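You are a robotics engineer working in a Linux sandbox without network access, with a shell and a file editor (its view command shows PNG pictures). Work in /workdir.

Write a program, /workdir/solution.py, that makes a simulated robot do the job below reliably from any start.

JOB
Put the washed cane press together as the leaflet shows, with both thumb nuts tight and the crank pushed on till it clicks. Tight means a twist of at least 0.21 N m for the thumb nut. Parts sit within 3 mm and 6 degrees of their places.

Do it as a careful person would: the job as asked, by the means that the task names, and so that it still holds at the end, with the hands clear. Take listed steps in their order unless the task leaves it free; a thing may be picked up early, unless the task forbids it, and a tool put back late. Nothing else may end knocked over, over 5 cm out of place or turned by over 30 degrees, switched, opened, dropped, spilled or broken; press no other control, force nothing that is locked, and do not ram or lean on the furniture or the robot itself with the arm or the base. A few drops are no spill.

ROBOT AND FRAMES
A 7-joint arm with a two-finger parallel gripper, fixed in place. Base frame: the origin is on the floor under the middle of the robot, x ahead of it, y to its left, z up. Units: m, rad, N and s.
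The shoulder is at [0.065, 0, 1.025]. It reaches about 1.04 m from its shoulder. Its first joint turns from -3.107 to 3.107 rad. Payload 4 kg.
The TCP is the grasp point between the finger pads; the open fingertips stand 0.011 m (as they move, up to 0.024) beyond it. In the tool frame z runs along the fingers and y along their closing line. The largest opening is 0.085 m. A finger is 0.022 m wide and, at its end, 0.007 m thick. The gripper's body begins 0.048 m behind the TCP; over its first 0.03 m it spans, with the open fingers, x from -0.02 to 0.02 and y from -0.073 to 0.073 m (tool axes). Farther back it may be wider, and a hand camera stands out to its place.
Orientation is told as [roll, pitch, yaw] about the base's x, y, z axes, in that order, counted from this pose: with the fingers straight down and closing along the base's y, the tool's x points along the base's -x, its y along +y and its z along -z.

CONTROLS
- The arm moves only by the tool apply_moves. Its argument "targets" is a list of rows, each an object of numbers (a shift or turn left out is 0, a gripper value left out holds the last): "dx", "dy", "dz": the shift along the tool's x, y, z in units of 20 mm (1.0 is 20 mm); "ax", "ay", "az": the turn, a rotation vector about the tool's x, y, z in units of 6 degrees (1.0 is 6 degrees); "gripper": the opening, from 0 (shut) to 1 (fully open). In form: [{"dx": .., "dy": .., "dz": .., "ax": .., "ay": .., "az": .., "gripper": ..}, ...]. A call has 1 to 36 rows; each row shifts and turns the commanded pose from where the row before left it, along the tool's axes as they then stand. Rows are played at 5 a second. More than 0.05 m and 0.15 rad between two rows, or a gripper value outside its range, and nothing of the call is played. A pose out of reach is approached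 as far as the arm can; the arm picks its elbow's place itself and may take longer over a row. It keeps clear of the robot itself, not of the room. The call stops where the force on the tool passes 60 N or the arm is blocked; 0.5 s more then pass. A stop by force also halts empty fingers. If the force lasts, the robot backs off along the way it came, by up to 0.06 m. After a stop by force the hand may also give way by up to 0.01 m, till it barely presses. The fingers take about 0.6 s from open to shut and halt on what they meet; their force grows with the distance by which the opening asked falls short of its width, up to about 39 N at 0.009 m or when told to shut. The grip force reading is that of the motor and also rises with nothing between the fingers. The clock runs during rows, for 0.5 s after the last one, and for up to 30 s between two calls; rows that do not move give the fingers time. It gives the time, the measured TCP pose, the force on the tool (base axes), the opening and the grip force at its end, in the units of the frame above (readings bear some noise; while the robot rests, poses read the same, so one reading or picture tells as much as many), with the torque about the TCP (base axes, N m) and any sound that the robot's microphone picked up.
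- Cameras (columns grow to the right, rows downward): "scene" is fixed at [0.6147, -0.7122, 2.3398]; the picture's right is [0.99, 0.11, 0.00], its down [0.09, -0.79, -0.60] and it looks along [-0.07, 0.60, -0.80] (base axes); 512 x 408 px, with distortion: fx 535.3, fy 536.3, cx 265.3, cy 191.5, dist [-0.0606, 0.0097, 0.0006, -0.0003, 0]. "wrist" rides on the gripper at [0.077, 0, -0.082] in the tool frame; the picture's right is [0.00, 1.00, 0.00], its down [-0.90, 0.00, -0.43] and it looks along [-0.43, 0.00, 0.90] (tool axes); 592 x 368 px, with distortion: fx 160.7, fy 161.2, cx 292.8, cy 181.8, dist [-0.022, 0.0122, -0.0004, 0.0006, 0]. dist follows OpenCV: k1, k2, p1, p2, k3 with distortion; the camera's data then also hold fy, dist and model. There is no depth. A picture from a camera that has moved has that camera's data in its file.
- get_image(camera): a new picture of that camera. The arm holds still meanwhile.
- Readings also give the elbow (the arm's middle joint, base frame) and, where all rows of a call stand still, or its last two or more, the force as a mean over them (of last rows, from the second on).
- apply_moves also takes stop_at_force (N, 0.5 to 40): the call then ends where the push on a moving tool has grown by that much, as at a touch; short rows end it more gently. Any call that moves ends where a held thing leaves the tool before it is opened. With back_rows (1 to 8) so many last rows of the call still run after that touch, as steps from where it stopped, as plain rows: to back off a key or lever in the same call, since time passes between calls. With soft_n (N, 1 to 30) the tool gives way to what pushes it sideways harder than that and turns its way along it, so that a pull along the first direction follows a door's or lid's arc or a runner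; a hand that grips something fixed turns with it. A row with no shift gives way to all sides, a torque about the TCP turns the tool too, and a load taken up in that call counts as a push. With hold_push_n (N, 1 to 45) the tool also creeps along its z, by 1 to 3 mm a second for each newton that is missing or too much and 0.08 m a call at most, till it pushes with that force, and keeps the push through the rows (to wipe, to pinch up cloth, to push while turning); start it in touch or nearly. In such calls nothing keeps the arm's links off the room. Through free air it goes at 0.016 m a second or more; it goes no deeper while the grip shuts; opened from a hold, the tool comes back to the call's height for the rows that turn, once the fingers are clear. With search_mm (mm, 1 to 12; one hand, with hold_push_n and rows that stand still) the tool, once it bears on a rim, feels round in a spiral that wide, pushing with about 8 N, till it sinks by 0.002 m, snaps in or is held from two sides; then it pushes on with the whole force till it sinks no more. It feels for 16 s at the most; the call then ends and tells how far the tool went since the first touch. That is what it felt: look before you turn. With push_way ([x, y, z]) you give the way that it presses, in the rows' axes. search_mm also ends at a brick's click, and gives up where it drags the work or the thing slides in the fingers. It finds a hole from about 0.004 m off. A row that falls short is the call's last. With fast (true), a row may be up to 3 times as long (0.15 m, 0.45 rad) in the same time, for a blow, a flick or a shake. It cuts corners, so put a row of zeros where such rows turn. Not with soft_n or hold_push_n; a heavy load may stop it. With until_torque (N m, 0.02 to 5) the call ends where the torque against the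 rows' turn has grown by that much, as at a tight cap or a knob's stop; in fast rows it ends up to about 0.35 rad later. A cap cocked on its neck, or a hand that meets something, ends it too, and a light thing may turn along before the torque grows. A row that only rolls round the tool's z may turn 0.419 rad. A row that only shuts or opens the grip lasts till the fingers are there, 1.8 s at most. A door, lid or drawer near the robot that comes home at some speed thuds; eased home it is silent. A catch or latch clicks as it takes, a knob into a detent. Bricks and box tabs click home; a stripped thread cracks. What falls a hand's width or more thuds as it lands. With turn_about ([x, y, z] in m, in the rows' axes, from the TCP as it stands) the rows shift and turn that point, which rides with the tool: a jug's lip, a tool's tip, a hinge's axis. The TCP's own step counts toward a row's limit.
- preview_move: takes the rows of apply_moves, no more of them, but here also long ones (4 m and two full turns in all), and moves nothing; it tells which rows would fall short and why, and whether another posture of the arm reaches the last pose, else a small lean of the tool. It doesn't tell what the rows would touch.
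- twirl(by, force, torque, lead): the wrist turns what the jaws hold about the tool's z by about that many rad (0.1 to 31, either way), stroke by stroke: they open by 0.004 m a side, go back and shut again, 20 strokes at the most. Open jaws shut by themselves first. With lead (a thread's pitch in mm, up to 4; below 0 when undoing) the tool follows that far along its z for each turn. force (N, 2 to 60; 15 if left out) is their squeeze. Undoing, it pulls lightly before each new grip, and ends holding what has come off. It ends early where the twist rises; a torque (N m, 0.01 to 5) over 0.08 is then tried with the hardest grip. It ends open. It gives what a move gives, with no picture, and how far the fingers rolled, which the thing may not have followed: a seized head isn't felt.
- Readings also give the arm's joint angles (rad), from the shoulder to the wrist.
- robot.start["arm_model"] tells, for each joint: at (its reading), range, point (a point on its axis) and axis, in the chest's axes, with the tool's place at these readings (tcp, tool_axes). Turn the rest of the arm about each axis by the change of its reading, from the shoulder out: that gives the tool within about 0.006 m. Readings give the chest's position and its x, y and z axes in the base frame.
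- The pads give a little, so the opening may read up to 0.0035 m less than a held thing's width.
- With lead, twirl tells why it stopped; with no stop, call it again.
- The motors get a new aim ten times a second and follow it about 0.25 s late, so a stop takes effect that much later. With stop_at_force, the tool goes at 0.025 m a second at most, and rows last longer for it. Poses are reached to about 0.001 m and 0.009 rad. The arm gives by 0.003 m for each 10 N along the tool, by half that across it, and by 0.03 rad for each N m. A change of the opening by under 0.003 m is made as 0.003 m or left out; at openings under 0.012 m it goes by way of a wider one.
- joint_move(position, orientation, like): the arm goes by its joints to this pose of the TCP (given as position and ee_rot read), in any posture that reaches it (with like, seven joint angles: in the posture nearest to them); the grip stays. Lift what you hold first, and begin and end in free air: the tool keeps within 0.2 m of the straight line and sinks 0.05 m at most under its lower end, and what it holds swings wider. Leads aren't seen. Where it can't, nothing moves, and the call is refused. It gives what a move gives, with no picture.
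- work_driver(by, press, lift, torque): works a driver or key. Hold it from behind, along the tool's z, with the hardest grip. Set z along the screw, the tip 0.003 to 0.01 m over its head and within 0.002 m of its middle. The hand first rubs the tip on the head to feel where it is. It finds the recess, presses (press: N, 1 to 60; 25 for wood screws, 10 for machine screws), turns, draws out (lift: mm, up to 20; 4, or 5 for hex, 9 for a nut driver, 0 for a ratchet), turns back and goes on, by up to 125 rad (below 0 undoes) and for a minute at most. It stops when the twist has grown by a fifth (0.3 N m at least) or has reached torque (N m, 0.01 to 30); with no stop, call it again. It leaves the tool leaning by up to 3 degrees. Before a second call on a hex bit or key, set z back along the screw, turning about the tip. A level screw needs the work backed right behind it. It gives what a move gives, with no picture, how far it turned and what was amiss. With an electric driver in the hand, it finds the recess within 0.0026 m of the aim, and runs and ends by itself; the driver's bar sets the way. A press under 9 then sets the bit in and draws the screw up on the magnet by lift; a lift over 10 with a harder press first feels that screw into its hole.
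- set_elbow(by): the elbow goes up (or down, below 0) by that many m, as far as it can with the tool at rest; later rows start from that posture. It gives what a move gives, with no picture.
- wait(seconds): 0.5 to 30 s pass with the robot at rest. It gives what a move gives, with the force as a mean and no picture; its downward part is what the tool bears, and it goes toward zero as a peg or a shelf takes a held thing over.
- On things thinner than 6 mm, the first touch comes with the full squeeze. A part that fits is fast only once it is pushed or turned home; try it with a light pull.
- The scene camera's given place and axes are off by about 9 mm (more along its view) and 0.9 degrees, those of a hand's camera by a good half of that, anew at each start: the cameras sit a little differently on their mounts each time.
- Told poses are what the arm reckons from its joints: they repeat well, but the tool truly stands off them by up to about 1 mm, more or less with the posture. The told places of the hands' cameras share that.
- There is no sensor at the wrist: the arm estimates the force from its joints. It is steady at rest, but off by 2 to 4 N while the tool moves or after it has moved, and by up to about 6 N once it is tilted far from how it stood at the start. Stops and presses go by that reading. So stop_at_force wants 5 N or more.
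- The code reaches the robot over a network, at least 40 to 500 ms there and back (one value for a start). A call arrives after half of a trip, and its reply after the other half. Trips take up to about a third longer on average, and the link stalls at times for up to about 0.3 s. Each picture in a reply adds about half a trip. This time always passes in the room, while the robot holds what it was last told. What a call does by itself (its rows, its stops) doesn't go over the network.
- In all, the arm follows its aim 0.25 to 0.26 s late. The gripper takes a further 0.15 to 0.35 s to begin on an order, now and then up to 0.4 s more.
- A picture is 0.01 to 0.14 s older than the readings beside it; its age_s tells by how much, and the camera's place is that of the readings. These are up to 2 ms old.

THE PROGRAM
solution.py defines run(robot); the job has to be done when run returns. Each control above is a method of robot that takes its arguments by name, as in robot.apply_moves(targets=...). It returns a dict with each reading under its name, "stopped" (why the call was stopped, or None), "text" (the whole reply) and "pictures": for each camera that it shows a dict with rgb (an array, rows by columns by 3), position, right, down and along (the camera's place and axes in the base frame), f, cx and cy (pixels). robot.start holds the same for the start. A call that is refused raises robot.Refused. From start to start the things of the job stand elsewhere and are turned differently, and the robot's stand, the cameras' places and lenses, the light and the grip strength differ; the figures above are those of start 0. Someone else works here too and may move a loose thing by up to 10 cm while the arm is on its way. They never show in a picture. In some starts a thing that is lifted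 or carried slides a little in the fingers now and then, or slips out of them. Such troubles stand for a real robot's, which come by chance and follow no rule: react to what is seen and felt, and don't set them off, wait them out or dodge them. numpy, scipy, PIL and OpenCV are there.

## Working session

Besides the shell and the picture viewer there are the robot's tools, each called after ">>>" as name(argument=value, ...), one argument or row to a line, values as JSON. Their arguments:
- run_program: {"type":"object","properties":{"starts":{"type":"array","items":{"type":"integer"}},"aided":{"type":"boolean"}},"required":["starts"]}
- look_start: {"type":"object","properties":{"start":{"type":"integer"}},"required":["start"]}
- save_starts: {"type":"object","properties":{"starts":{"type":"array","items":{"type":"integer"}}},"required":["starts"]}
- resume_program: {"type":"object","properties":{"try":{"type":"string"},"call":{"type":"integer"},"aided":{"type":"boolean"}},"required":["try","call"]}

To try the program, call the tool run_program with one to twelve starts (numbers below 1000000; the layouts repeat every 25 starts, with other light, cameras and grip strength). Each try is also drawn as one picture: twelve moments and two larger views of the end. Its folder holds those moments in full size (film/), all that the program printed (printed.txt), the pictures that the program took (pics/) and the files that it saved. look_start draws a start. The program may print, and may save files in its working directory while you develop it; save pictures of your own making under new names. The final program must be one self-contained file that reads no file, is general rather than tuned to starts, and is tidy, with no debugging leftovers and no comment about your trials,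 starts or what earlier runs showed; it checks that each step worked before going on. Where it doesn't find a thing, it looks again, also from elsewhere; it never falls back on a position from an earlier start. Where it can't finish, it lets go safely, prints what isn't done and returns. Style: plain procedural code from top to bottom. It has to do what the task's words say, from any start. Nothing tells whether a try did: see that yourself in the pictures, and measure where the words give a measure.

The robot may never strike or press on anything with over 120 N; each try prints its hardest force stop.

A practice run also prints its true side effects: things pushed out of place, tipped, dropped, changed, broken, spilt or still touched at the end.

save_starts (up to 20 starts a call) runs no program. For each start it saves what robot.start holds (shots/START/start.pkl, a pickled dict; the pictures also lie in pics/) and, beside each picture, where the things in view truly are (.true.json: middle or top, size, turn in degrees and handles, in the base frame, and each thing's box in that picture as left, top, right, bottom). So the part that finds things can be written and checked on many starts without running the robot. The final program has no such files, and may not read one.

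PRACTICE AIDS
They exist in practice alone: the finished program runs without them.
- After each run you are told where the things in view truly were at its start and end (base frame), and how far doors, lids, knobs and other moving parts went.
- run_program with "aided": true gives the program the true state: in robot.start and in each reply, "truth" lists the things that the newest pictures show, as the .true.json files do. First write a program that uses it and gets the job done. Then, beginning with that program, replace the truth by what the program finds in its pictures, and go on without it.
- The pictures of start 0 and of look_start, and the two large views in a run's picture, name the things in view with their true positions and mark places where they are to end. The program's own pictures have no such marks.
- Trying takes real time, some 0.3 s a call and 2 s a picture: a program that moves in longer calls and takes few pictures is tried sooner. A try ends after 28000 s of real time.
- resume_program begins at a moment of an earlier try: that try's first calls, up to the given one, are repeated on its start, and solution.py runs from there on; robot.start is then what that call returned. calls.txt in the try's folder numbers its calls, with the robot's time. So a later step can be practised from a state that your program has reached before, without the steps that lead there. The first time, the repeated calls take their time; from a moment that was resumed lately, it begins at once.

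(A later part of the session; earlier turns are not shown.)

```bash
cd /workdir && sed -n 1,520p solution.py
```

```text
"""Puts the cane press together in the leaflet's order.

Every thing is a set of convex solids. Its pose comes from fitting the edges of these solids to the hand
camera's pictures; the same solids serve to plan grips and paths that touch nothing else.
Poses are 4 x 4 matrices in m. The press frame's axes: x to the crank side, y to the back, z up from the table.
"""
from functools import lru_cache
from itertools import islice, product
from types import SimpleNamespace

import cv2
import numpy as np
from numpy.linalg import inv, norm
from scipy.ndimage import maximum_filter1d
from scipy.spatial import ConvexHull
from scipy.spatial.transform import Rotation

MM = 0.001
PI = np.pi
X, Y, Z = np.eye(3)
W = SimpleNamespace()       # what is known of the robot and the table at present


# ---------------------------------------------------------------- poses and solids

def pose(point=(0, 0, 0), turn=(0, 0, 0)):
    """A pose from a point and a rotation vector or matrix."""
    T = np.eye(4)
    T[:3, 3] = point
    T[:3, :3] = turn if np.ndim(turn) == 2 else Rotation.from_rotvec(turn).as_matrix()
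    return T


def spin(turn):
    return pose(turn=turn)


def carry(T, points):
    return np.asarray(points) @ T[:3, :3].T + T[:3, 3]


def turn_of(T):
    return Rotation.from_matrix(T[:3, :3]).as_rotvec()


def apart(A, B):
    """Distance and angle between two poses."""
    return norm(A[:3, 3] - B[:3, 3]), norm(turn_of(inv(A) @ B))


def nudged(T, step, about):
    """T shifted by step[:3] and turned by step[3:] about a point, all in the outer axes."""
    return pose(about + step[:3], step[3:]) @ pose(-about) @ T


def box(x0, x1, y0, y1, z0, z1):
    return np.array(list(product((x0, x1), (y0, y1), (z0, z1))), float)


def lathe(axis, profile, centre=(0, 0), sides=28):
    """A solid of revolution about an axis (0, 1, 2) from (height, radius) pairs."""
    turns = np.arange(sides) * 2 * PI / sides
    points = [(h, centre[0] + r * np.cos(t), centre[1] + r * np.sin(t)) for h, r in profile for t in turns]
    return np.roll(points, axis, axis=1)


def hexagon(profile, roll):
    return carry(spin(roll * X), lathe(0, profile, sides=6))


def tray(x, y, height, wall):
    return [box(-x, x, -y, y, 0, 3), box(-x, wall - x, -y, y, 3, height), box(x - wall, x, -y, y, 3, height),
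            box(wall - x, x - wall, -y, wall - y, 3, height), box(wall - x, x - wall, y - wall, y, 3, height)]


def depths(model, points):
    """How far each point lies outside each solid (negative inside)."""
    return np.maximum.reduceat(points @ model.planes[:, :3].T + model.planes[:, 3], model.first, axis=1)


def make_model(solids_mm, spacing=2.0):
    """Face planes of the solids, and points along their free edges with direction and the two face normals."""
    solids = [np.asarray(s, float) * MM for s in solids_mm]
    planes, first, edges = [], [], []
    for k, corners in enumerate(solids):
        hull = ConvexHull(corners)
        first.append(len(planes))
        planes += list(np.unique(hull.equations.round(7), axis=0))
        for i, side in product(range(len(hull.simplices)), range(3)):
            j = hull.neighbors[i, side]
            if j > i and hull.equations[i, :3] @ hull.equations[j, :3] < 0.9999:
                ends = corners[np.delete(hull.simplices[i], side)]
                edges.append((k, ends[0], ends[1] - ends[0], hull.equations[[i, j], :3]))
    owner, start, stretch, normals = (np.array(column) for column in zip(*edges))
    corners = np.vstack(solids)
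    model = SimpleNamespace(solids=solids, corners=corners, planes=np.array(planes), first=np.array(first),
                            middle=(corners.min(0) + corners.max(0)) / 2, half=np.ptp(corners, axis=0) / 2)
    model.radius = norm(corners - model.middle, axis=1).max()
    length = norm(stretch, axis=1)
    count = np.maximum(1, np.round(length / (spacing * MM)).astype(int))
    e = np.repeat(np.arange(len(edges)), count)
    points = start[e] + stretch[e] * np.concatenate([(np.arange(n) + 0.5) / n for n in count])[:, None]
    along, normals = stretch[e] / length[e, None], normals[e]
    free = np.ones(len(points), bool)
    for k in (0, 1):
        beyond = np.cross(along, normals[:, k])
        beyond *= np.sign((beyond * normals[:, 1 - k]).sum(1))[:, None]
        outside = depths(model, points + 2e-4 * beyond - 1e-4 * normals[:, k])
        outside[np.arange(len(points)), owner[e]] = 1
        free &= outside.min(1) > 0
    model.points, model.along, model.normals = points[free], along[free], normals[free]
    model.length = (length / count)[e][free]
    model.sharp = (model.normals[:, 0] * model.normals[:, 1]).sum(1) < 0.8
    return model


def gap(first, A, second, B):
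    """About how far two models stand apart at the poses A and B; below zero they overlap."""
    least = 0.03
    for model, other, T in ((first, second, inv(A) @ B), (second, first, inv(B) @ A)):
        points = carry(T, other.points)
        points = points[(np.abs(points - model.middle) < model.half + least).all(1)]
        least = depths(model, points).min(initial=least)
    return least


def is_hidden(model, eye, points):
    """Whether the solids block the line from the eye to each point (model axes)."""
    height = model.planes[:, :3] @ eye + model.planes[:, 3] + 5e-5
    slope = (points - eye) @ model.planes[:, :3].T
    slope[np.abs(slope) < 1e-12] = 1e-12
    meet = -height / slope
    enter = np.maximum.reduceat(np.where(slope < 0, meet, 0), model.first, axis=1)
    leave = np.minimum.reduceat(np.where(slope > 0, meet, 1), model.first, axis=1)
    return (np.maximum(enter, 0) < np.minimum(leave, 1)).any(1)


# ---------------------------------------------------------------- the press and its parts (sizes in mm)

BASE_TOP, SLOT_FOOT, CHEEK_TOP, STUD_TOP = 10, 107, 198, 223
STUDS = [(55, 28), (-55, -28)]


def frame_solids():
    solids = [box(-85, 85, -130, 75, 0, BASE_TOP), box(-30, 30, -119, -115, BASE_TOP, BASE_TOP + 4.5),
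              box(-30, 30, 58, 62, BASE_TOP, BASE_TOP + 4.5)]
    post = [(8.6, SLOT_FOOT), (42, SLOT_FOOT), (42, CHEEK_TOP), (11.5, CHEEK_TOP), (8.6, CHEEK_TOP - 5)]
    for side in (1, -1):
        solids.append(box(49 * side, 61 * side, -42, 42, BASE_TOP, SLOT_FOOT))
        solids += [[(x * side, y * end, z) for x in (49, 61) for y, z in post] for end in (1, -1)]
    return solids + [lathe(2, [(CHEEK_TOP, 3.7), (STUD_TOP, 3.7)], stud, 12) for stud in STUDS]


def roller_solids(shaft_end):
    return [lathe(0, [(-40.4, 24), (40.4, 24)]), lathe(0, [(-47.6, 10.2), (47.6, 10.2)], sides=16),
            lathe(0, [(-68, 8), (shaft_end, 8)], sides=16)]


def block_solids():
    flange = [(11.4, 4), (11.4, 33), (8.5, 33), (7.6, 29.6), (7.6, 7.4), (8.5, 4)]
    core = [(7, 0), (8.2, 1.7), (8.2, 35.3), (7, 37)]
    return [[(x * side, y, z) for y in (-14, 14) for x, z in flange] for side in (1, -1)] + [
        [(x, y * side, z) for x in (-7.6, 7.6) for side in (1, -1) for y, z in core]]


MODELS = {
    "frame": make_model(frame_solids(), 3),
    "pan": make_model(tray(46.3, 85, 31.6, 2.6) + [box(-43.7, 43.7, -30, -27.7, 3, 21)], 3),
    "strainer": make_model(tray(42.2, 25, 22.6, 2.8) + [box(-10.7, 10.7, -3, 3, 3, 52)]),
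    "drive roller": make_model(roller_solids(76) + [hexagon([(76, 7.6), (91, 7.6), (95, 4.95)], PI / 2)], 2),
    "block": make_model(block_solids(), 1.5),
    "pressure roller": make_model(roller_solids(68), 2.5),
    "yoke": make_model([box(-70, 70, -42, 42, 0, 7.5), box(-21.5, 21.5, -7, 7, 7.5, 32.3),
                        box(50, 60, -7.3, 7.3, -22, 0), box(-60, -50, -7.3, 7.3, -22, 0)]
                       + [lathe(2, [(7.5, 5), (7.7, 5)], stud, 16) for stud in STUDS], 2.5),
    "nut": make_model([lathe(2, [(5.2, 15.5), (18.2, 15.5)], sides=24), lathe(2, [(0, 9), (5.2, 9)], sides=16),
                       lathe(2, [(18.2, 3.9), (18.4, 3.9)], sides=12)], 1.5),
    "crank": make_model([lathe(0, [(0, 13), (28, 13)], sides=24), box(20.4, 26.8, 0, 90, -7, 7),
                         lathe(0, [(26.8, 9), (34, 12.6), (92.4, 12.6), (98, 8.3)], (82, 0), 20),
                         hexagon([(-0.3, 7.85), (0, 7.85)], 0)]),
    "leaflet": make_model([[(x, y, z) for x in (-210, 210) for y, z in ((-95, 0), (-91, 0), (46, 265), (50, 265))],
                           [(x, y, z) for x in (-150, 150) for y, z in ((-88, 0), (96, 0), (30, 220))]], 8),
    "cradle": make_model([box(-50, 50, -85, 85, 0, 9)] + [box(x - 4, x + 4, y - 3, y + 3, 9, 18)
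                                                        for x in (-30, 30) for y in (-69, -26, 26, 69)], 4),
    "yoke rest": make_model([box(-35, 35, -45, 45, 0, 6), box(-35, 35, -34, -26, 6, 24), box(-35, 35, 26, 34, 6, 24)], 3),
}


# ---------------------------------------------------------------- the hand (tool axes, mm)

FULL_OPEN, PAD_HALF = 0.085, 0.011


def tip_of(opening):
    """How far the fingertips stand beyond the TCP; they swing on links."""
    return np.sqrt(0.0571 ** 2 - (opening / 2 - 0.0049) ** 2) - 0.0325


@lru_cache
def hand_model(opening, whole=True):
    """The fingers and the gripper's body; if whole, also the palm, the cameras and the wrist."""
    half, tip = opening / 2 / MM, tip_of(opening) / MM
    solids = []
    for s in (1, -1):
        solids.append(box(-11, 11, s * half, s * (half + 7.5), tip - 38, tip))
        solids.append([(x, s * y, z) for x in (-11, 11) for y, z in
                       ((half + 7, tip - 6), (half + 12, tip - 12), (half + 15, tip - 38), (half + 7, tip - 38))])
        solids.append([(x, s * y, z) for x in (-19.5, 19.5) for y, z in
                       ((half + 2, tip - 39), (half + 14, tip - 37), (half + 31, tip - 58), (half / 3 + 59, -78),
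                        (45, -100), (8, -100), (8, -82), (half + 2, tip - 48))])
    solids += [box(-31, 31, -38, 38, -100, -68), lathe(2, [(-145, 39), (-88, 39)], sides=12)]
    if whole:
        solids += [box(-11, 11, -20, 20, -68, -46.5), box(30, 100, -15, 15, -112, -80), box(30, 80, -46, 46, -168, -138),
                   box(-60, -30, -15, 15, -140, -95), lathe(2, [(-360, 46), (-145, 46)], sides=12)]
    return make_model(solids, 4 if whole else 50)


def pad_model():
    """The edges of the two open finger pads that show clearly in the hand camera."""
    model = make_model([box(-10.5, 9.1, s * 45.3, s * 50.7, -25.1, 10.2) for s in (1, -1)]
                       + [box(-10.5, 8.7, s * 42.55, s * 45.3, -25.1, 10.2) for s in (1, -1)], 1)
    x, y, z = model.points.T / MM
    clear = np.where(np.abs(y) > 45.2, x > 9, (np.abs(y) < 42.6) & (x < 8.5) & (z > -24.6))
    for field in ("points", "along", "normals", "length", "sharp"):
        setattr(model, field, getattr(model, field)[clear])
    return model


# ---------------------------------------------------------------- pictures

OPPONENT = np.array([[0.58, 0.58, 0.58], [1.4, -1.4, 0], [0.8, 0.8, -1.6]], np.float32)


def make_view(picture, tool=None, opening=None):
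    """A picture with its camera's data; tool and opening are given for the hand camera."""
    axes = Rotation.from_matrix(np.column_stack([picture["right"], picture["down"], picture["along"]]))
    told = pose(picture["position"], axes.as_matrix())
    rgb = cv2.GaussianBlur(np.asarray(picture["rgb"], np.float32), (0, 0), 0.6)
    view = SimpleNamespace(rgb=rgb, camera=told, tool=tool, opening=opening, hand=[],
                           focal=np.array([picture["f"], picture.get("fy", picture["f"])]),
                           centre=np.array([picture["cx"], picture["cy"]]),
                           dist=np.array(picture.get("dist", np.zeros(5)), float))
    if tool is not None:
        view.camera = tool @ W.mount
        view.hand = [(hand_model(round(opening, 3), False), tool)]
    balance(view)
    return view


def balance(view):
    """Takes the camera's colour cast and brightness out of a picture, by the table's grey once that is known."""
    grey = usual_grey(view.rgb)
    if view.tool is not None and W.grey is not None:
        grey = W.grey * min(grey.mean() / W.grey.mean(), 1.12)
    view.balanced = view.rgb / grey
    view.contrast = (view.balanced * 150) @ OPPONENT.T
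    view.colours, view.field = {}, None


def usual_grey(rgb):
    """The middle of the picture's dull, fairly bright pixels."""
    spots = rgb[::3, ::3].reshape(-1, 3) + 1
    spots = spots[spots.min(1) > 0.8 * np.median(spots.min(1))]
    grey = np.median(spots, axis=0)
    for _ in range(3):
        tint = np.ptp(spots / grey, axis=1) / (spots / grey).mean(1)
        grey = np.median(spots[tint <= np.median(tint)], axis=0)
    return grey.astype(np.float32)


def ramp(value, low, high):
    return np.clip((value - low) / (high - low), 0, 1)


def colour_map(view, colour):
    """How well each pixel has this colour, from 0 to 1."""
    if colour not in view.colours:
        r, g, b = np.moveaxis(view.balanced, 2, 0) + 0.03
        top, low = np.maximum(np.maximum(r, g), b), np.minimum(np.minimum(r, g), b)
        strength = (top - low) / top
        hue = (g - b) / np.maximum(r - b, 0.02)
        warm = ramp(strength, 0.2, 0.35) * ramp(r / top, 0.9, 0.98)
        glint = ramp(strength, 0.12, 0.24) * ramp(r / top, 0.9, 0.96) * ramp(hue, 0.66, 0.76) * ramp(top, 1.1, 1.3)
        view.colours[colour] = {
            "green": lambda: ramp(g / np.maximum(r, b), 1.08, 1.2),
            "red": lambda: warm * ramp(hue, 0.24, 0.14) * ramp(r / g, 1.4, 1.7),
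            "brown": lambda: warm * ramp(hue, 0.08, 0.16) * ramp(hue, 0.5, 0.4),
            "wood": lambda: warm * ramp(hue, 0.33, 0.43) * ramp(hue, 0.72, 0.62),
            "brass": lambda: np.maximum(warm * ramp(hue, 0.5, 0.6) * ramp(strength, 0.42, 0.58), glint),
            "black": lambda: ramp(top, 0.68, 0.5) * ramp(strength, 0.35, 0.2),
            "steel": lambda: ramp(top, 0.3, 0.5) * ramp(strength, 0.3, 0.18),
        }[colour]().astype(np.float32)
    return view.colours[colour]


def pixels(view, points, camera=None):
    seen = carry(inv(view.camera if camera is None else camera), points)
    depth = np.maximum(seen[..., 2], 1e-3)
    x, y = seen[..., 0] / depth, seen[..., 1] / depth
    k1, k2, p1, p2, k3 = view.dist
    r = np.minimum(x * x + y * y, 6)
    gain = 1 + r * (k1 + r * (k2 + r * k3))
    return np.stack([x * gain + 2 * p1 * x * y + p2 * (r + 2 * x * x),
                     y * gain + p1 * (r + 2 * y * y) + 2 * p2 * x * y], -1) * view.focal + view.centre


def sample(image, spots):
    spots = np.clip(spots, -1e4, 1e4).astype(np.float32)
    return cv2.remap(image, spots[..., 0], spots[..., 1], cv2.INTER_LINEAR, borderMode=cv2.BORDER_REPLICATE)


def in_sight(view, points, blockers):
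    """Which points lie inside the picture with neither the hand nor a blocker in front of them."""
    spots = pixels(view, points)
    shown = ((spots > 3) & (spots < np.array(view.rgb.shape[1::-1]) - 4)).all(1)
    shown &= (points - view.camera[:3, 3]) @ view.camera[:3, 2] > 0.01
    for model, T in view.hand + list(blockers):
        if shown.any():
            back = inv(T)
            shown[shown] = ~is_hidden(model, carry(back, view.camera[:3, 3]), carry(back, points[shown]))
    return shown


def outline(view, model, T, blockers=()):
    """The edge points that show: in model axes, in the picture, their normals there, and their weights."""
    eye = carry(inv(T), view.camera[:3, 3])
    facing = (model.normals * (eye - model.points)[:, None]).sum(2) > 0
    shown = np.flatnonzero((facing[:, 0] != facing[:, 1]) | (facing[:, 0] & model.sharp))
    shown = shown[in_sight(view, carry(T, model.points[shown]), [(model, T), *blockers])]
    points = model.points[shown]
    spots = pixels(view, carry(T, points))
    stretch = pixels(view, carry(T, points + model.along[shown] * model.length[shown, None])) - spots
    size = norm(stretch, axis=1) + 1e-9
    return points, spots, stretch[:, ::-1] * [1, -1] / size[:, None], np.minimum(size, 4)


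def edges_near(view, spots, normals, reach):
    """For each spot the offset along its normal to the likeliest edge, and that edge's clearness."""
    steps = np.arange(-np.ceil(2 * reach) - 2, np.ceil(2 * reach) + 3) / 2
    across = spots[:, None] + steps[:, None] * normals[:, None]
    along = (normals[:, ::-1] * [1, -1])[:, None]
    profile = sum(sample(view.contrast, across + k * along) for k in (-1.2, 0, 1.2)) / 3
    slope = norm(profile[:, 2:] - profile[:, :-2], axis=2)
    left, mid, right = slope[:, :-2], slope[:, 1:-1], slope[:, 2:]
    peak = (mid >= left) & (mid > right)
    offset = np.where(peak, steps[2:-2] + 0.25 * (left - right) / np.minimum(left - 2 * mid + right, -1e-6), 0)
    clear = peak * mid ** 2 / (mid ** 2 + 80)
    best = (np.sqrt(mid) * clear * np.exp(-2 * (offset / reach) ** 2)).argmax(1)
    rows = np.arange(len(spots))
    return offset[rows, best], clear[rows, best]


def fit_edges(sights_at, slack, reaches):
    """Least squares of model edges on picture edges.

    sights_at(x) lists (view, camera pose, model, model pose, blockers) for the unknowns x, which start at zero
    and are expected to stay within about slack. Returns x.
    """
    x = np.zeros(len(slack))
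    free = np.flatnonzero(slack)
    stiffness = 1 / np.square(np.asarray(slack)[free])
    for reach in reaches:
        marks = []
        for view, camera, model, T, blockers in sights_at(x):
            view.camera = camera
            points, spots, normals, weights = outline(view, model, T, blockers)
            offsets, clear = edges_near(view, spots, normals, reach) if len(points) else (weights, weights)
            marks.append((points, spots + normals * offsets[:, None], normals, weights * clear))

        def misses(at):
            return np.concatenate([((pixels(view, carry(T, points), camera) - spots) * normals).sum(1)
                                   for (view, camera, _, T, _), (points, spots, normals, _) in zip(sights_at(at), marks)])

        miss = misses(x)
        slopes = np.column_stack([(misses(x + 1e-5 * np.eye(len(x))[k]) - miss) / 1e-5 for k in free])
        weights = np.concatenate([mark[3] for mark in marks]) / 4
        step = np.zeros(len(free))
        for _ in range(5):
            trust = slopes.T * (weights / (1 + ((miss + slopes @ step) / (0.25 * reach)) ** 2))
            step = -np.linalg.solve(trust @ slopes + np.diag(stiffness), trust @ miss + stiffness * x[free])
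        x[free] += step
    return x


def edge_support(views, model, T, blockers=()):
    """The share of the outline that lies on an edge in the pictures, and the outline's length in pixels."""
    found = total = 0
    for view in views:
        points, spots, normals, weights = outline(view, model, T, blockers)
        if len(points):
            offsets, clear = edges_near(view, spots, normals, 2.5)
            found += (weights * clear * np.exp(-offsets ** 2)).sum()
            total += weights.sum()
    return found / max(total, 20), total


def refine(views, model, T, slack, blockers=(), reaches=(3, 2, 1.5, 1.5), axes=np.eye(3), about=None):
    """The pose near T that fits best. slack: expected shifts and turns along and about the given axes."""
    about = carry(T, model.middle) if about is None else about

    def moved(x):
        return nudged(T, np.concatenate([axes @ x[:3], axes @ x[3:]]), about)

    def sights_at(x):
        at = moved(x)
        return [(view, view.camera, model, at, blockers) for view in views]

    return moved(fit_edges(sights_at, slack, reaches))


def edge_field(contrast, blur):
    """Edge directions as doubled angles, so that both sides of a line count alike and clutter cancels."""
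    smooth = cv2.GaussianBlur(contrast, (0, 0), blur)
    gx, gy = (cv2.Sobel(smooth, cv2.CV_32F, *order) * blur / 4 for order in ((1, 0), (0, 1)))
    xx, yy, xy = (gx * gx).sum(2), (gy * gy).sum(2), (gx * gy).sum(2)
    return np.dstack([xx - yy, 2 * xy]) / (xx + yy + 60)[..., None]


def slide(views, model, T, shifts, blockers=()):
    """How well the outline would lie on edges after each of these small shifts."""
    score, total = np.zeros(len(shifts)), 0
    for view in views:
        points, _, normals, weights = outline(view, model, T, blockers)
        if len(points):
            if view.field is None:
                view.field = edge_field(view.contrast, 0.7)
            some = slice(None, None, 1 + len(points) // 120)
            doubled = np.column_stack([normals[:, 0] ** 2 - normals[:, 1] ** 2, 2 * normals[:, 0] * normals[:, 1]])
            field = sample(view.field, pixels(view, carry(T, points[some]) + shifts[:, None]))
            score += (field * doubled[some]).sum(2) @ weights[some] * weights.sum() / weights[some].sum()
            total += weights.sum()
    return score / max(total, 20)


def shift_grid(span, step, first=X, second=Y):
    steps = np.arange(-round(span / step), round(span / step) + 1) * step
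    return np.array([a * first + b * second for a, b in product(steps, steps)])


def best_fit(views, model, starts, shifts, slack, blockers=(), keep=3, **how):
    """Slides the model from each start pose, refines the most promising and returns the best supported."""
    tried = []
    for T in starts:
        score = slide(views, model, T, shifts, blockers)
        tried.append((score.max(), pose(shifts[score.argmax()]) @ T))
    tried.sort(key=lambda pair: -pair[0])
    fits = [refine(views, model, T, slack, blockers, **how) for _, T in tried[:keep]]
    return max(fits, key=lambda T: edge_support(views, model, T, blockers)[0])


# ---------------------------------------------------------------- the arm

SHOULDER = np.array([0.06, 0, 1.025])
UPPER_ARM, FOREARM, WRIST, LONGEST = 0.4208, 0.3143, 0.3095, 0.728
DOWN = np.diag([-1.0, 1, -1])
FLIP = np.diag([-1.0, -1, 1])


class Setback(Exception):
    """A move that did not work out, and may work when tried afresh."""


class NoWay(Setback):
    """A move that was not begun, since no free way was found for it."""


class Miss(Setback):
    """A grip that failed because things don't lie as they were thought to."""


class Unseen(Setback):
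    """A search of the whole table that found nothing."""


def bearing(point):
    return np.arctan2(point[1] - SHOULDER[1], point[0] - SHOULDER[0])


def heading(angle):
    return np.array([np.cos(angle), np.sin(angle), 0])


def upright(point, yaw):
    """The tool pointing down, with its camera on the side that yaw points to."""
    return pose(point, Rotation.from_rotvec((yaw + PI) * Z).as_matrix() @ DOWN)


def posture(T):
    """Joint angles that reach T with the elbow straight up, or None."""
    wrist = T[:3, 3] - WRIST * T[:3, 2] - SHOULDER
    out = np.hypot(wrist[0], wrist[1])
    span = np.hypot(out, wrist[2])
    if not 0.25 < span < LONGEST or out < 0.14:
        return None
    swing = np.arctan2(wrist[1], wrist[0])
    elbow = np.arccos((span ** 2 - UPPER_ARM ** 2 - FOREARM ** 2) / (2 * UPPER_ARM * FOREARM))
    lift = np.arctan2(out, wrist[2]) - np.arctan2(FOREARM * np.sin(elbow), UPPER_ARM + FOREARM * np.cos(elbow))
    ahead, cos, sin = heading(swing), np.cos(lift + elbow), np.sin(lift + elbow)
    rest = np.array([cos * ahead - sin * Z, [-ahead[1], ahead[0], 0], sin * ahead + cos * Z]) @ T[:3, :3] @ FLIP
    side = 1 if rest[0, 2] > 0 else -1
    twist, roll = np.arctan2(side * rest[1, 2], side * rest[0, 2]), np.arctan2(side * rest[2, 1], -side * rest[2, 0])
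    bend = side * np.arccos(np.clip(rest[2, 2], -1, 1))
    return np.array([swing, lift, 0, elbow, -twist, bend, -roll]) if abs(bend) < 1.99 and abs(roll) < 2.97 else None


def tool_at(joints):
    T = pose(SHOULDER, joints[0] * Z) @ spin(joints[1] * Y) @ pose(UPPER_ARM * Z, -joints[2] * Z)
    T = T @ spin(joints[3] * Y) @ pose(FOREARM * Z, -joints[4] * Z) @ spin(joints[5] * Y)
    return T @ pose(WRIST * Z, -joints[6] * Z) @ spin(FLIP)


def within_reach(T):
    """T, drawn toward the shoulder's axis as far as the arm's length and the wrist's bend ask."""
    inward = -heading(bearing(T[:3, 3] - WRIST * T[:3, 2]))
    drawn = T.copy()
    for _ in range(70):
        if posture(drawn) is not None:
            return drawn
        drawn[:3, 3] += 0.004 * inward
    return T
```

>>> run_program(
  starts=[209,210,211,212,213,214,215,216,217,218],
)

```text
start 209: the program ran to its end; ended at 1129 s after 502 calls; force stops 0; side effects: none; picture: runs/056_start209/film.png
truly, at the start (base frame, m): juice pan middle [0.329, 0.416, 0.756], turned 116.0 degrees; pulp strainer middle [0.637, 0.454, 0.766], turned -43.0 degrees; drive roller middle [0.608, 0.224, 0.773], turned 109.0 degrees; bearing block middle [0.207, 0.465, 0.758], turned -160.0 degrees; bearing block middle [0.42, 0.109, 0.758], turned 115.0 degrees; pressure roller middle [0.656, 0.306, 0.773], turned 60.0 degrees; top yoke middle [0.119, 0.711, 0.767], turned 130.0 degrees; thumb nut middle [0.32, 0.17, 0.749], turned 73.0 degrees; thumb nut middle [0.516, 0.556, 0.749], turned -157.0 degrees; press crank middle [0.724, 0.053, 0.753], turned 50.0 degrees
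truly, at the end (base frame, m): juice pan middle [0.474, 0.331, 0.768], turned -45.0 degrees; pulp strainer middle [0.435, 0.291, 0.782], turned -45.0 degrees; drive roller middle [0.504, 0.345, 0.855], turned -135.0 degrees; bearing block middle [0.534, 0.315, 0.881], turned 135.0 degrees; pressure roller middle [0.494, 0.353, 0.908], turned 45.0 degrees; top yoke middle [0.495, 0.352, 0.945], turned -45.0 degrees; thumb nut middle [0.436, 0.373, 0.955], turned 76.0 degrees; thumb nut middle [0.554, 0.334, 0.955], turned 174.0 degrees; press crank middle [0.583, 0.265, 0.814], turned -135.0 degrees; roller cradle middle [0.626, 0.268, 0.749], turned -39.0 degrees; leaflet middle [0.932, 0.339, 0.873], turned -41.0 degrees
The press is put together.

start 210: the program ran to its end; ended at 1340 s after 609 calls; force stops 0; side effects: none; picture: runs/056_start210/film.png
truly, at the start (base frame, m): juice pan middle [0.485, 0.486, 0.756], turned 89.0 degrees; pulp strainer middle [0.253, 0.367, 0.766], turned -165.0 degrees; drive roller middle [0.644, 0.181, 0.773], turned 116.0 degrees; bearing block middle [0.433, 0.168, 0.758], turned -56.0 degrees; bearing block middle [0.296, 0.267, 0.758], turned 2.0 degrees; pressure roller middle [0.681, 0.268, 0.773], turned 68.0 degrees; top yoke middle [0.219, 0.548, 0.766], turned 73.0 degrees; thumb nut middle [0.421, 0.649, 0.749], turned -163.0 degrees; thumb nut middle [0.119, 0.408, 0.749], turned 172.0 degrees; press crank middle [0.737, -0.038, 0.753], turned 8.0 degrees
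truly, at the end (base frame, m): juice pan middle [0.51, 0.296, 0.768], turned -45.0 degrees; pulp strainer middle [0.471, 0.256, 0.782], turned 135.0 degrees; drive roller middle [0.54, 0.31, 0.855], turned -135.0 degrees; bearing block middle [0.569, 0.28, 0.881], turned 135.0 degrees; pressure roller middle [0.529, 0.318, 0.908], turned 45.0 degrees; top yoke middle [0.531, 0.318, 0.945], turned -45.0 degrees; thumb nut middle [0.589, 0.299, 0.955], turned 166.0 degrees; thumb nut middle [0.472, 0.337, 0.955], turned 118.0 degrees; press crank middle [0.618, 0.229, 0.814], turned -135.0 degrees; roller cradle middle [0.656, 0.227, 0.749], turned -31.0 degrees; leaflet middle [0.863, 0.405, 0.873], turned -42.0 degrees
Setback: the block left the fingers
Setback: the nut left the fingers
The press is put together.

start 211: the program ran to its end; ended at 1328 s after 609 calls; force stops 0; side effects: none; picture: runs/056_start211/film.png
truly, at the start (base frame, m): juice pan middle [0.305, 0.249, 0.756], turned -152.0 degrees; pulp strainer middle [0.418, 0.389, 0.766], turned 46.0 degrees; drive roller middle [0.569, 0.116, 0.773], turned 69.0 degrees; bearing block middle [0.153, 0.508, 0.758], turned 97.0 degrees; bearing block middle [0.368, 0.126, 0.758], turned -84.0 degrees; pressure roller middle [0.658, 0.148, 0.773], turned 20.0 degrees; top yoke middle [0.208, 0.672, 0.767], turned -74.0 degrees; thumb nut middle [0.352, 0.441, 0.749], turned 85.0 degrees; thumb nut middle [0.46, 0.555, 0.749], turned 102.0 degrees; press crank middle [0.788, -0.012, 0.753], turned 37.0 degrees
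truly, at the end (base frame, m): juice pan middle [0.51, 0.297, 0.768], turned -45.0 degrees; pulp strainer middle [0.471, 0.257, 0.782], turned -45.0 degrees; drive roller middle [0.54, 0.309, 0.855], turned -135.0 degrees; bearing block middle [0.569, 0.28, 0.881], turned -45.0 degrees; pressure roller middle [0.53, 0.319, 0.908], turned -135.0 degrees; top yoke middle [0.53, 0.318, 0.945], turned 135.0 degrees; thumb nut middle [0.472, 0.337, 0.955], turned 50.0 degrees; thumb nut middle [0.589, 0.299, 0.955], turned 45.0 degrees; press crank middle [0.619, 0.229, 0.814], turned -135.0 degrees; roller cradle middle [0.61, 0.138, 0.749], turned -78.0 degrees; leaflet middle [0.885, 0.246, 0.873], turned -43.0 degrees
Setback: the pan left the fingers
The press is put together.

start 212: the program ran to its end; ended at 1147 s after 533 calls; force stops 0; side effects: none; picture: runs/056_start212/film.png
truly, at the start (base frame, m): juice pan middle [0.277, 0.473, 0.756], turned 135.0 degrees; pulp strainer middle [0.402, 0.556, 0.766], turned 148.0 degrees; drive roller middle [0.595, 0.242, 0.773], turned 106.0 degrees; bearing block middle [0.193, 0.544, 0.758], turned -88.0 degrees; bearing block middle [0.331, 0.197, 0.758], turned -159.0 degrees; pressure roller middle [0.647, 0.322, 0.773], turned 58.0 degrees; top yoke middle [0.33, 0.71, 0.77], turned -115.0 degrees; thumb nut middle [0.135, 0.411, 0.749], turned -144.0 degrees; thumb nut middle [0.223, 0.342, 0.749], turned 0.0 degrees; press crank middle [0.529, 0.119, 0.753], turned 61.0 degrees
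truly, at the end (base frame, m): juice pan middle [0.44, 0.367, 0.768], turned -45.0 degrees; pulp strainer middle [0.401, 0.327, 0.782], turned -45.0 degrees; drive roller middle [0.469, 0.379, 0.855], turned -135.0 degrees; bearing block middle [0.499, 0.35, 0.881], turned 135.0 degrees; pressure roller middle [0.46, 0.389, 0.908], turned 45.0 degrees; top yoke middle [0.459, 0.389, 0.945], turned 135.0 degrees; thumb nut middle [0.518, 0.37, 0.955], turned 162.0 degrees; thumb nut middle [0.401, 0.408, 0.955], turned -33.0 degrees; press crank middle [0.549, 0.3, 0.814], turned 46.0 degrees; roller cradle middle [0.615, 0.286, 0.749], turned -41.0 degrees; leaflet middle [0.752, 0.459, 0.873], turned -50.0 degrees
The press is put together.

start 213: the program ran to its end; ended at 1165 s after 551 calls; force stops 0; side effects: none; picture: runs/056_start213/film.png
truly, at the start (base frame, m): juice pan middle [0.261, 0.343, 0.756], turned 118.0 degrees; pulp strainer middle [0.325, 0.514, 0.766], turned -71.0 degrees; drive roller middle [0.653, 0.174, 0.773], turned 97.0 degrees; bearing block middle [0.21, 0.483, 0.758], turned 176.0 degrees; bearing block middle [0.344, 0.208, 0.758], turned 31.0 degrees; pressure roller middle [0.717, 0.244, 0.773], turned 48.0 degrees; top yoke middle [0.246, 0.669, 0.77], turned 90.0 degrees; thumb nut middle [0.538, 0.58, 0.749], turned 117.0 degrees; thumb nut middle [0.127, 0.441, 0.749], turned -13.0 degrees; press crank middle [0.754, 0.032, 0.753], turned 37.0 degrees
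truly, at the end (base frame, m): juice pan middle [0.474, 0.333, 0.768], turned -45.0 degrees; pulp strainer middle [0.435, 0.293, 0.782], turned 135.0 degrees; drive roller middle [0.504, 0.344, 0.855], turned -135.0 degrees; bearing block middle [0.455, 0.392, 0.881], turned 135.0 degrees; bearing block middle [0.533, 0.315, 0.881], turned -45.0 degrees; pressure roller middle [0.495, 0.354, 0.908], turned -135.0 degrees; top yoke middle [0.495, 0.353, 0.945], turned -45.0 degrees; thumb nut middle [0.554, 0.334, 0.955], turned 97.0 degrees; thumb nut middle [0.436, 0.373, 0.955], turned -83.0 degrees; press crank middle [0.584, 0.266, 0.814], turned 45.0 degrees; roller cradle middle [0.679, 0.213, 0.749], turned -51.0 degrees; leaflet middle [0.864, 0.343, 0.873], turned -46.0 degrees
Setback: the yoke left the fingers
The press is put together.

start 214: the program ran to its end; ended at 1448 s after 564 calls; force stops 0; side effects: none; picture: runs/056_start214/film.png
truly, at the start (base frame, m): juice pan middle [0.223, 0.397, 0.756], turned 12.0 degrees; pulp strainer middle [0.473, 0.599, 0.766], turned -42.0 degrees; drive roller middle [0.516, 0.209, 0.773], turned 98.0 degrees; bearing block middle [0.405, 0.5, 0.758], turned 4.0 degrees; bearing block middle [0.325, 0.249, 0.758], turned -150.0 degrees; pressure roller middle [0.579, 0.28, 0.773], turned 49.0 degrees; top yoke middle [0.267, 0.677, 0.77], turned -29.0 degrees; thumb nut middle [0.191, 0.576, 0.749], turned 79.0 degrees; thumb nut middle [0.376, 0.551, 0.749], turned -52.0 degrees; press crank middle [0.591, 0.009, 0.753], turned 58.0 degrees
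truly, at the end (base frame, m): juice pan middle [0.439, 0.366, 0.768], turned -45.0 degrees; pulp strainer middle [0.4, 0.326, 0.782], turned -45.0 degrees; drive roller middle [0.469, 0.38, 0.855], turned -135.0 degrees; bearing block middle [0.499, 0.35, 0.881], turned 135.0 degrees; pressure roller middle [0.459, 0.389, 0.908], turned 45.0 degrees; top yoke middle [0.46, 0.389, 0.945], turned 135.0 degrees; thumb nut middle [0.401, 0.408, 0.955], turned 50.0 degrees; thumb nut middle [0.518, 0.37, 0.955], turned -75.0 degrees; press crank middle [0.547, 0.3, 0.814], turned -135.0 degrees; roller cradle middle [0.541, 0.249, 0.749], turned -50.0 degrees; leaflet middle [0.802, 0.388, 0.873], turned -31.0 degrees
The press is put together.

start 215: the program ran to its end; ended at 1298 s after 529 calls; force stops 0; side effects: none; picture: runs/056_start215/film.png
truly, at the start (base frame, m): juice pan middle [0.284, 0.348, 0.756], turned 130.0 degrees; pulp strainer middle [0.51, 0.525, 0.766], turned -106.0 degrees; drive roller middle [0.662, 0.186, 0.773], turned 109.0 degrees; bearing block middle [0.492, 0.1, 0.758], turned 57.0 degrees; bearing block middle [0.532, 0.221, 0.758], turned 105.0 degrees; pressure roller middle [0.709, 0.268, 0.773], turned 60.0 degrees; top yoke middle [0.181, 0.653, 0.77], turned 14.0 degrees; thumb nut middle [0.198, 0.387, 0.749], turned -48.0 degrees; thumb nut middle [0.178, 0.477, 0.749], turned -102.0 degrees; press crank middle [0.68, -0.013, 0.753], turned 28.0 degrees
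truly, at the end (base frame, m): juice pan middle [0.475, 0.333, 0.768], turned -45.0 degrees; pulp strainer middle [0.435, 0.293, 0.782], turned 135.0 degrees; drive roller middle [0.504, 0.345, 0.855], turned -135.0 degrees; bearing block middle [0.534, 0.315, 0.881], turned 135.0 degrees; pressure roller middle [0.494, 0.354, 0.908], turned 45.0 degrees; top yoke middle [0.495, 0.354, 0.945], turned -45.0 degrees; thumb nut middle [0.436, 0.373, 0.955], turned -85.0 degrees; thumb nut middle [0.554, 0.334, 0.955], turned -156.0 degrees; press crank middle [0.583, 0.265, 0.814], turned -135.0 degrees; roller cradle middle [0.679, 0.231, 0.749], turned -39.0 degrees; leaflet middle [0.899, 0.323, 0.873], turned -48.0 degrees
The press is put together.

start 216: the program ran to its end; ended at 1203 s after 517 calls; force stops 0; side effects: none; picture: runs/056_start216/film.png
truly, at the start (base frame, m): juice pan middle [0.297, 0.326, 0.756], turned -123.0 degrees; pulp strainer middle [0.551, 0.459, 0.766], turned 134.0 degrees; drive roller middle [0.542, 0.099, 0.773], turned 105.0 degrees; bearing block middle [0.153, 0.425, 0.758], turned 80.0 degrees; bearing block middle [0.378, 0.152, 0.758], turned -143.0 degrees; pressure roller middle [0.595, 0.178, 0.773], turned 57.0 degrees; top yoke middle [0.123, 0.595, 0.767], turned -154.0 degrees; thumb nut middle [0.361, 0.485, 0.749], turned -23.0 degrees; thumb nut middle [0.489, 0.645, 0.749], turned 102.0 degrees; press crank middle [0.696, -0.007, 0.753], turned 35.0 degrees
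truly, at the end (base frame, m): juice pan middle [0.509, 0.297, 0.768], turned -45.0 degrees; pulp strainer middle [0.471, 0.258, 0.782], turned 135.0 degrees; drive roller middle [0.539, 0.309, 0.855], turned -135.0 degrees; bearing block middle [0.569, 0.279, 0.881], turned -45.0 degrees; pressure roller middle [0.53, 0.319, 0.908], turned -135.0 degrees; top yoke middle [0.531, 0.318, 0.945], turned 135.0 degrees; thumb nut middle [0.472, 0.337, 0.955], turned -53.0 degrees; thumb nut middle [0.589, 0.299, 0.955], turned 46.0 degrees; press crank middle [0.62, 0.23, 0.814], turned 45.0 degrees; roller cradle middle [0.562, 0.143, 0.749], turned -42.0 degrees; leaflet middle [0.902, 0.198, 0.873], turned -62.0 degrees
The press is put together.

start 217: the program ran to its end; ended at 1870 s after 797 calls; force stops 0; side effects: none; picture: runs/056_start217/film.png
truly, at the start (base frame, m): juice pan middle [0.385, 0.16, 0.756], turned -83.0 degrees; pulp strainer middle [0.369, 0.036, 0.766], turned -141.0 degrees; drive roller middle [0.482, -0.298, 0.773], turned 40.0 degrees; bearing block middle [0.365, -0.316, 0.758], turned -60.0 degrees; bearing block middle [0.344, -0.099, 0.758], turned 107.0 degrees; pressure roller middle [0.575, -0.314, 0.773], turned -9.0 degrees; top yoke middle [0.623, 0.133, 0.766], turned -102.0 degrees; thumb nut middle [0.544, 0.003, 0.749], turned -171.0 degrees; thumb nut middle [0.5, 0.317, 0.749], turned -100.0 degrees; press crank middle [0.505, -0.504, 0.753], turned 23.0 degrees
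truly, at the end (base frame, m): juice pan middle [0.52, -0.101, 0.768], turned -90.0 degrees; pulp strainer middle [0.465, -0.101, 0.782], turned 90.0 degrees; drive roller middle [0.551, -0.114, 0.855], turned 180.0 degrees; bearing block middle [0.55, -0.156, 0.881], turned 90.0 degrees; pressure roller middle [0.55, -0.101, 0.908], turned 0.0 degrees; top yoke middle [0.55, -0.101, 0.945], turned -90.0 degrees; thumb nut middle [0.522, -0.045, 0.955], turned 12.0 degrees; thumb nut middle [0.578, -0.155, 0.955], turned -165.0 degrees; press crank middle [0.549, -0.227, 0.814], turned 180.0 degrees; roller cradle middle [0.531, -0.3, 0.749], turned -108.0 degrees; leaflet middle [0.774, -0.314, 0.873], turned -93.0 degrees; yoke rest middle [0.572, 0.161, 0.752], turned -117.0 degrees
Setback: the pan left the fingers
Setback: the block left the fingers
Setback: the block left the fingers
Setback: the block left the fingers
Setback: the nut left the fingers
Setback: the nut left the fingers
The press is put together.

start 218: the program ran to its end; ended at 1217 s after 535 calls; force stops 0; side effects: none; picture: runs/056_start218/film.png
truly, at the start (base frame, m): juice pan middle [0.413, -0.06, 0.756], turned -91.0 degrees; pulp strainer middle [0.605, 0.013, 0.766], turned -37.0 degrees; drive roller middle [0.495, -0.38, 0.773], turned 55.0 degrees; bearing block middle [0.301, -0.276, 0.758], turned 149.0 degrees; bearing block middle [0.323, -0.153, 0.758], turned 33.0 degrees; pressure roller middle [0.589, -0.372, 0.773], turned 6.0 degrees; top yoke middle [0.381, 0.168, 0.767], turned -96.0 degrees; thumb nut middle [0.592, 0.247, 0.749], turned 139.0 degrees; thumb nut middle [0.647, -0.136, 0.749], turned 160.0 degrees; press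 crank middle [0.476, -0.563, 0.753], turned -36.0 degrees
truly, at the end (base frame, m): juice pan middle [0.52, -0.2, 0.768], turned -90.0 degrees; pulp strainer middle [0.465, -0.201, 0.782], turned -90.0 degrees; drive roller middle [0.549, -0.213, 0.855], turned -180.0 degrees; bearing block middle [0.55, -0.255, 0.881], turned -90.0 degrees; pressure roller middle [0.55, -0.199, 0.908], turned 0.0 degrees; top yoke middle [0.55, -0.201, 0.945], turned 90.0 degrees; thumb nut middle [0.578, -0.255, 0.955], turned 72.0 degrees; thumb nut middle [0.522, -0.145, 0.955], turned 118.0 degrees; press crank middle [0.55, -0.325, 0.814], turned 1.0 degrees; roller cradle middle [0.542, -0.369, 0.749], turned -93.0 degrees; leaflet middle [0.778, -0.468, 0.873], turned -84.0 degrees
The press is put together.
```

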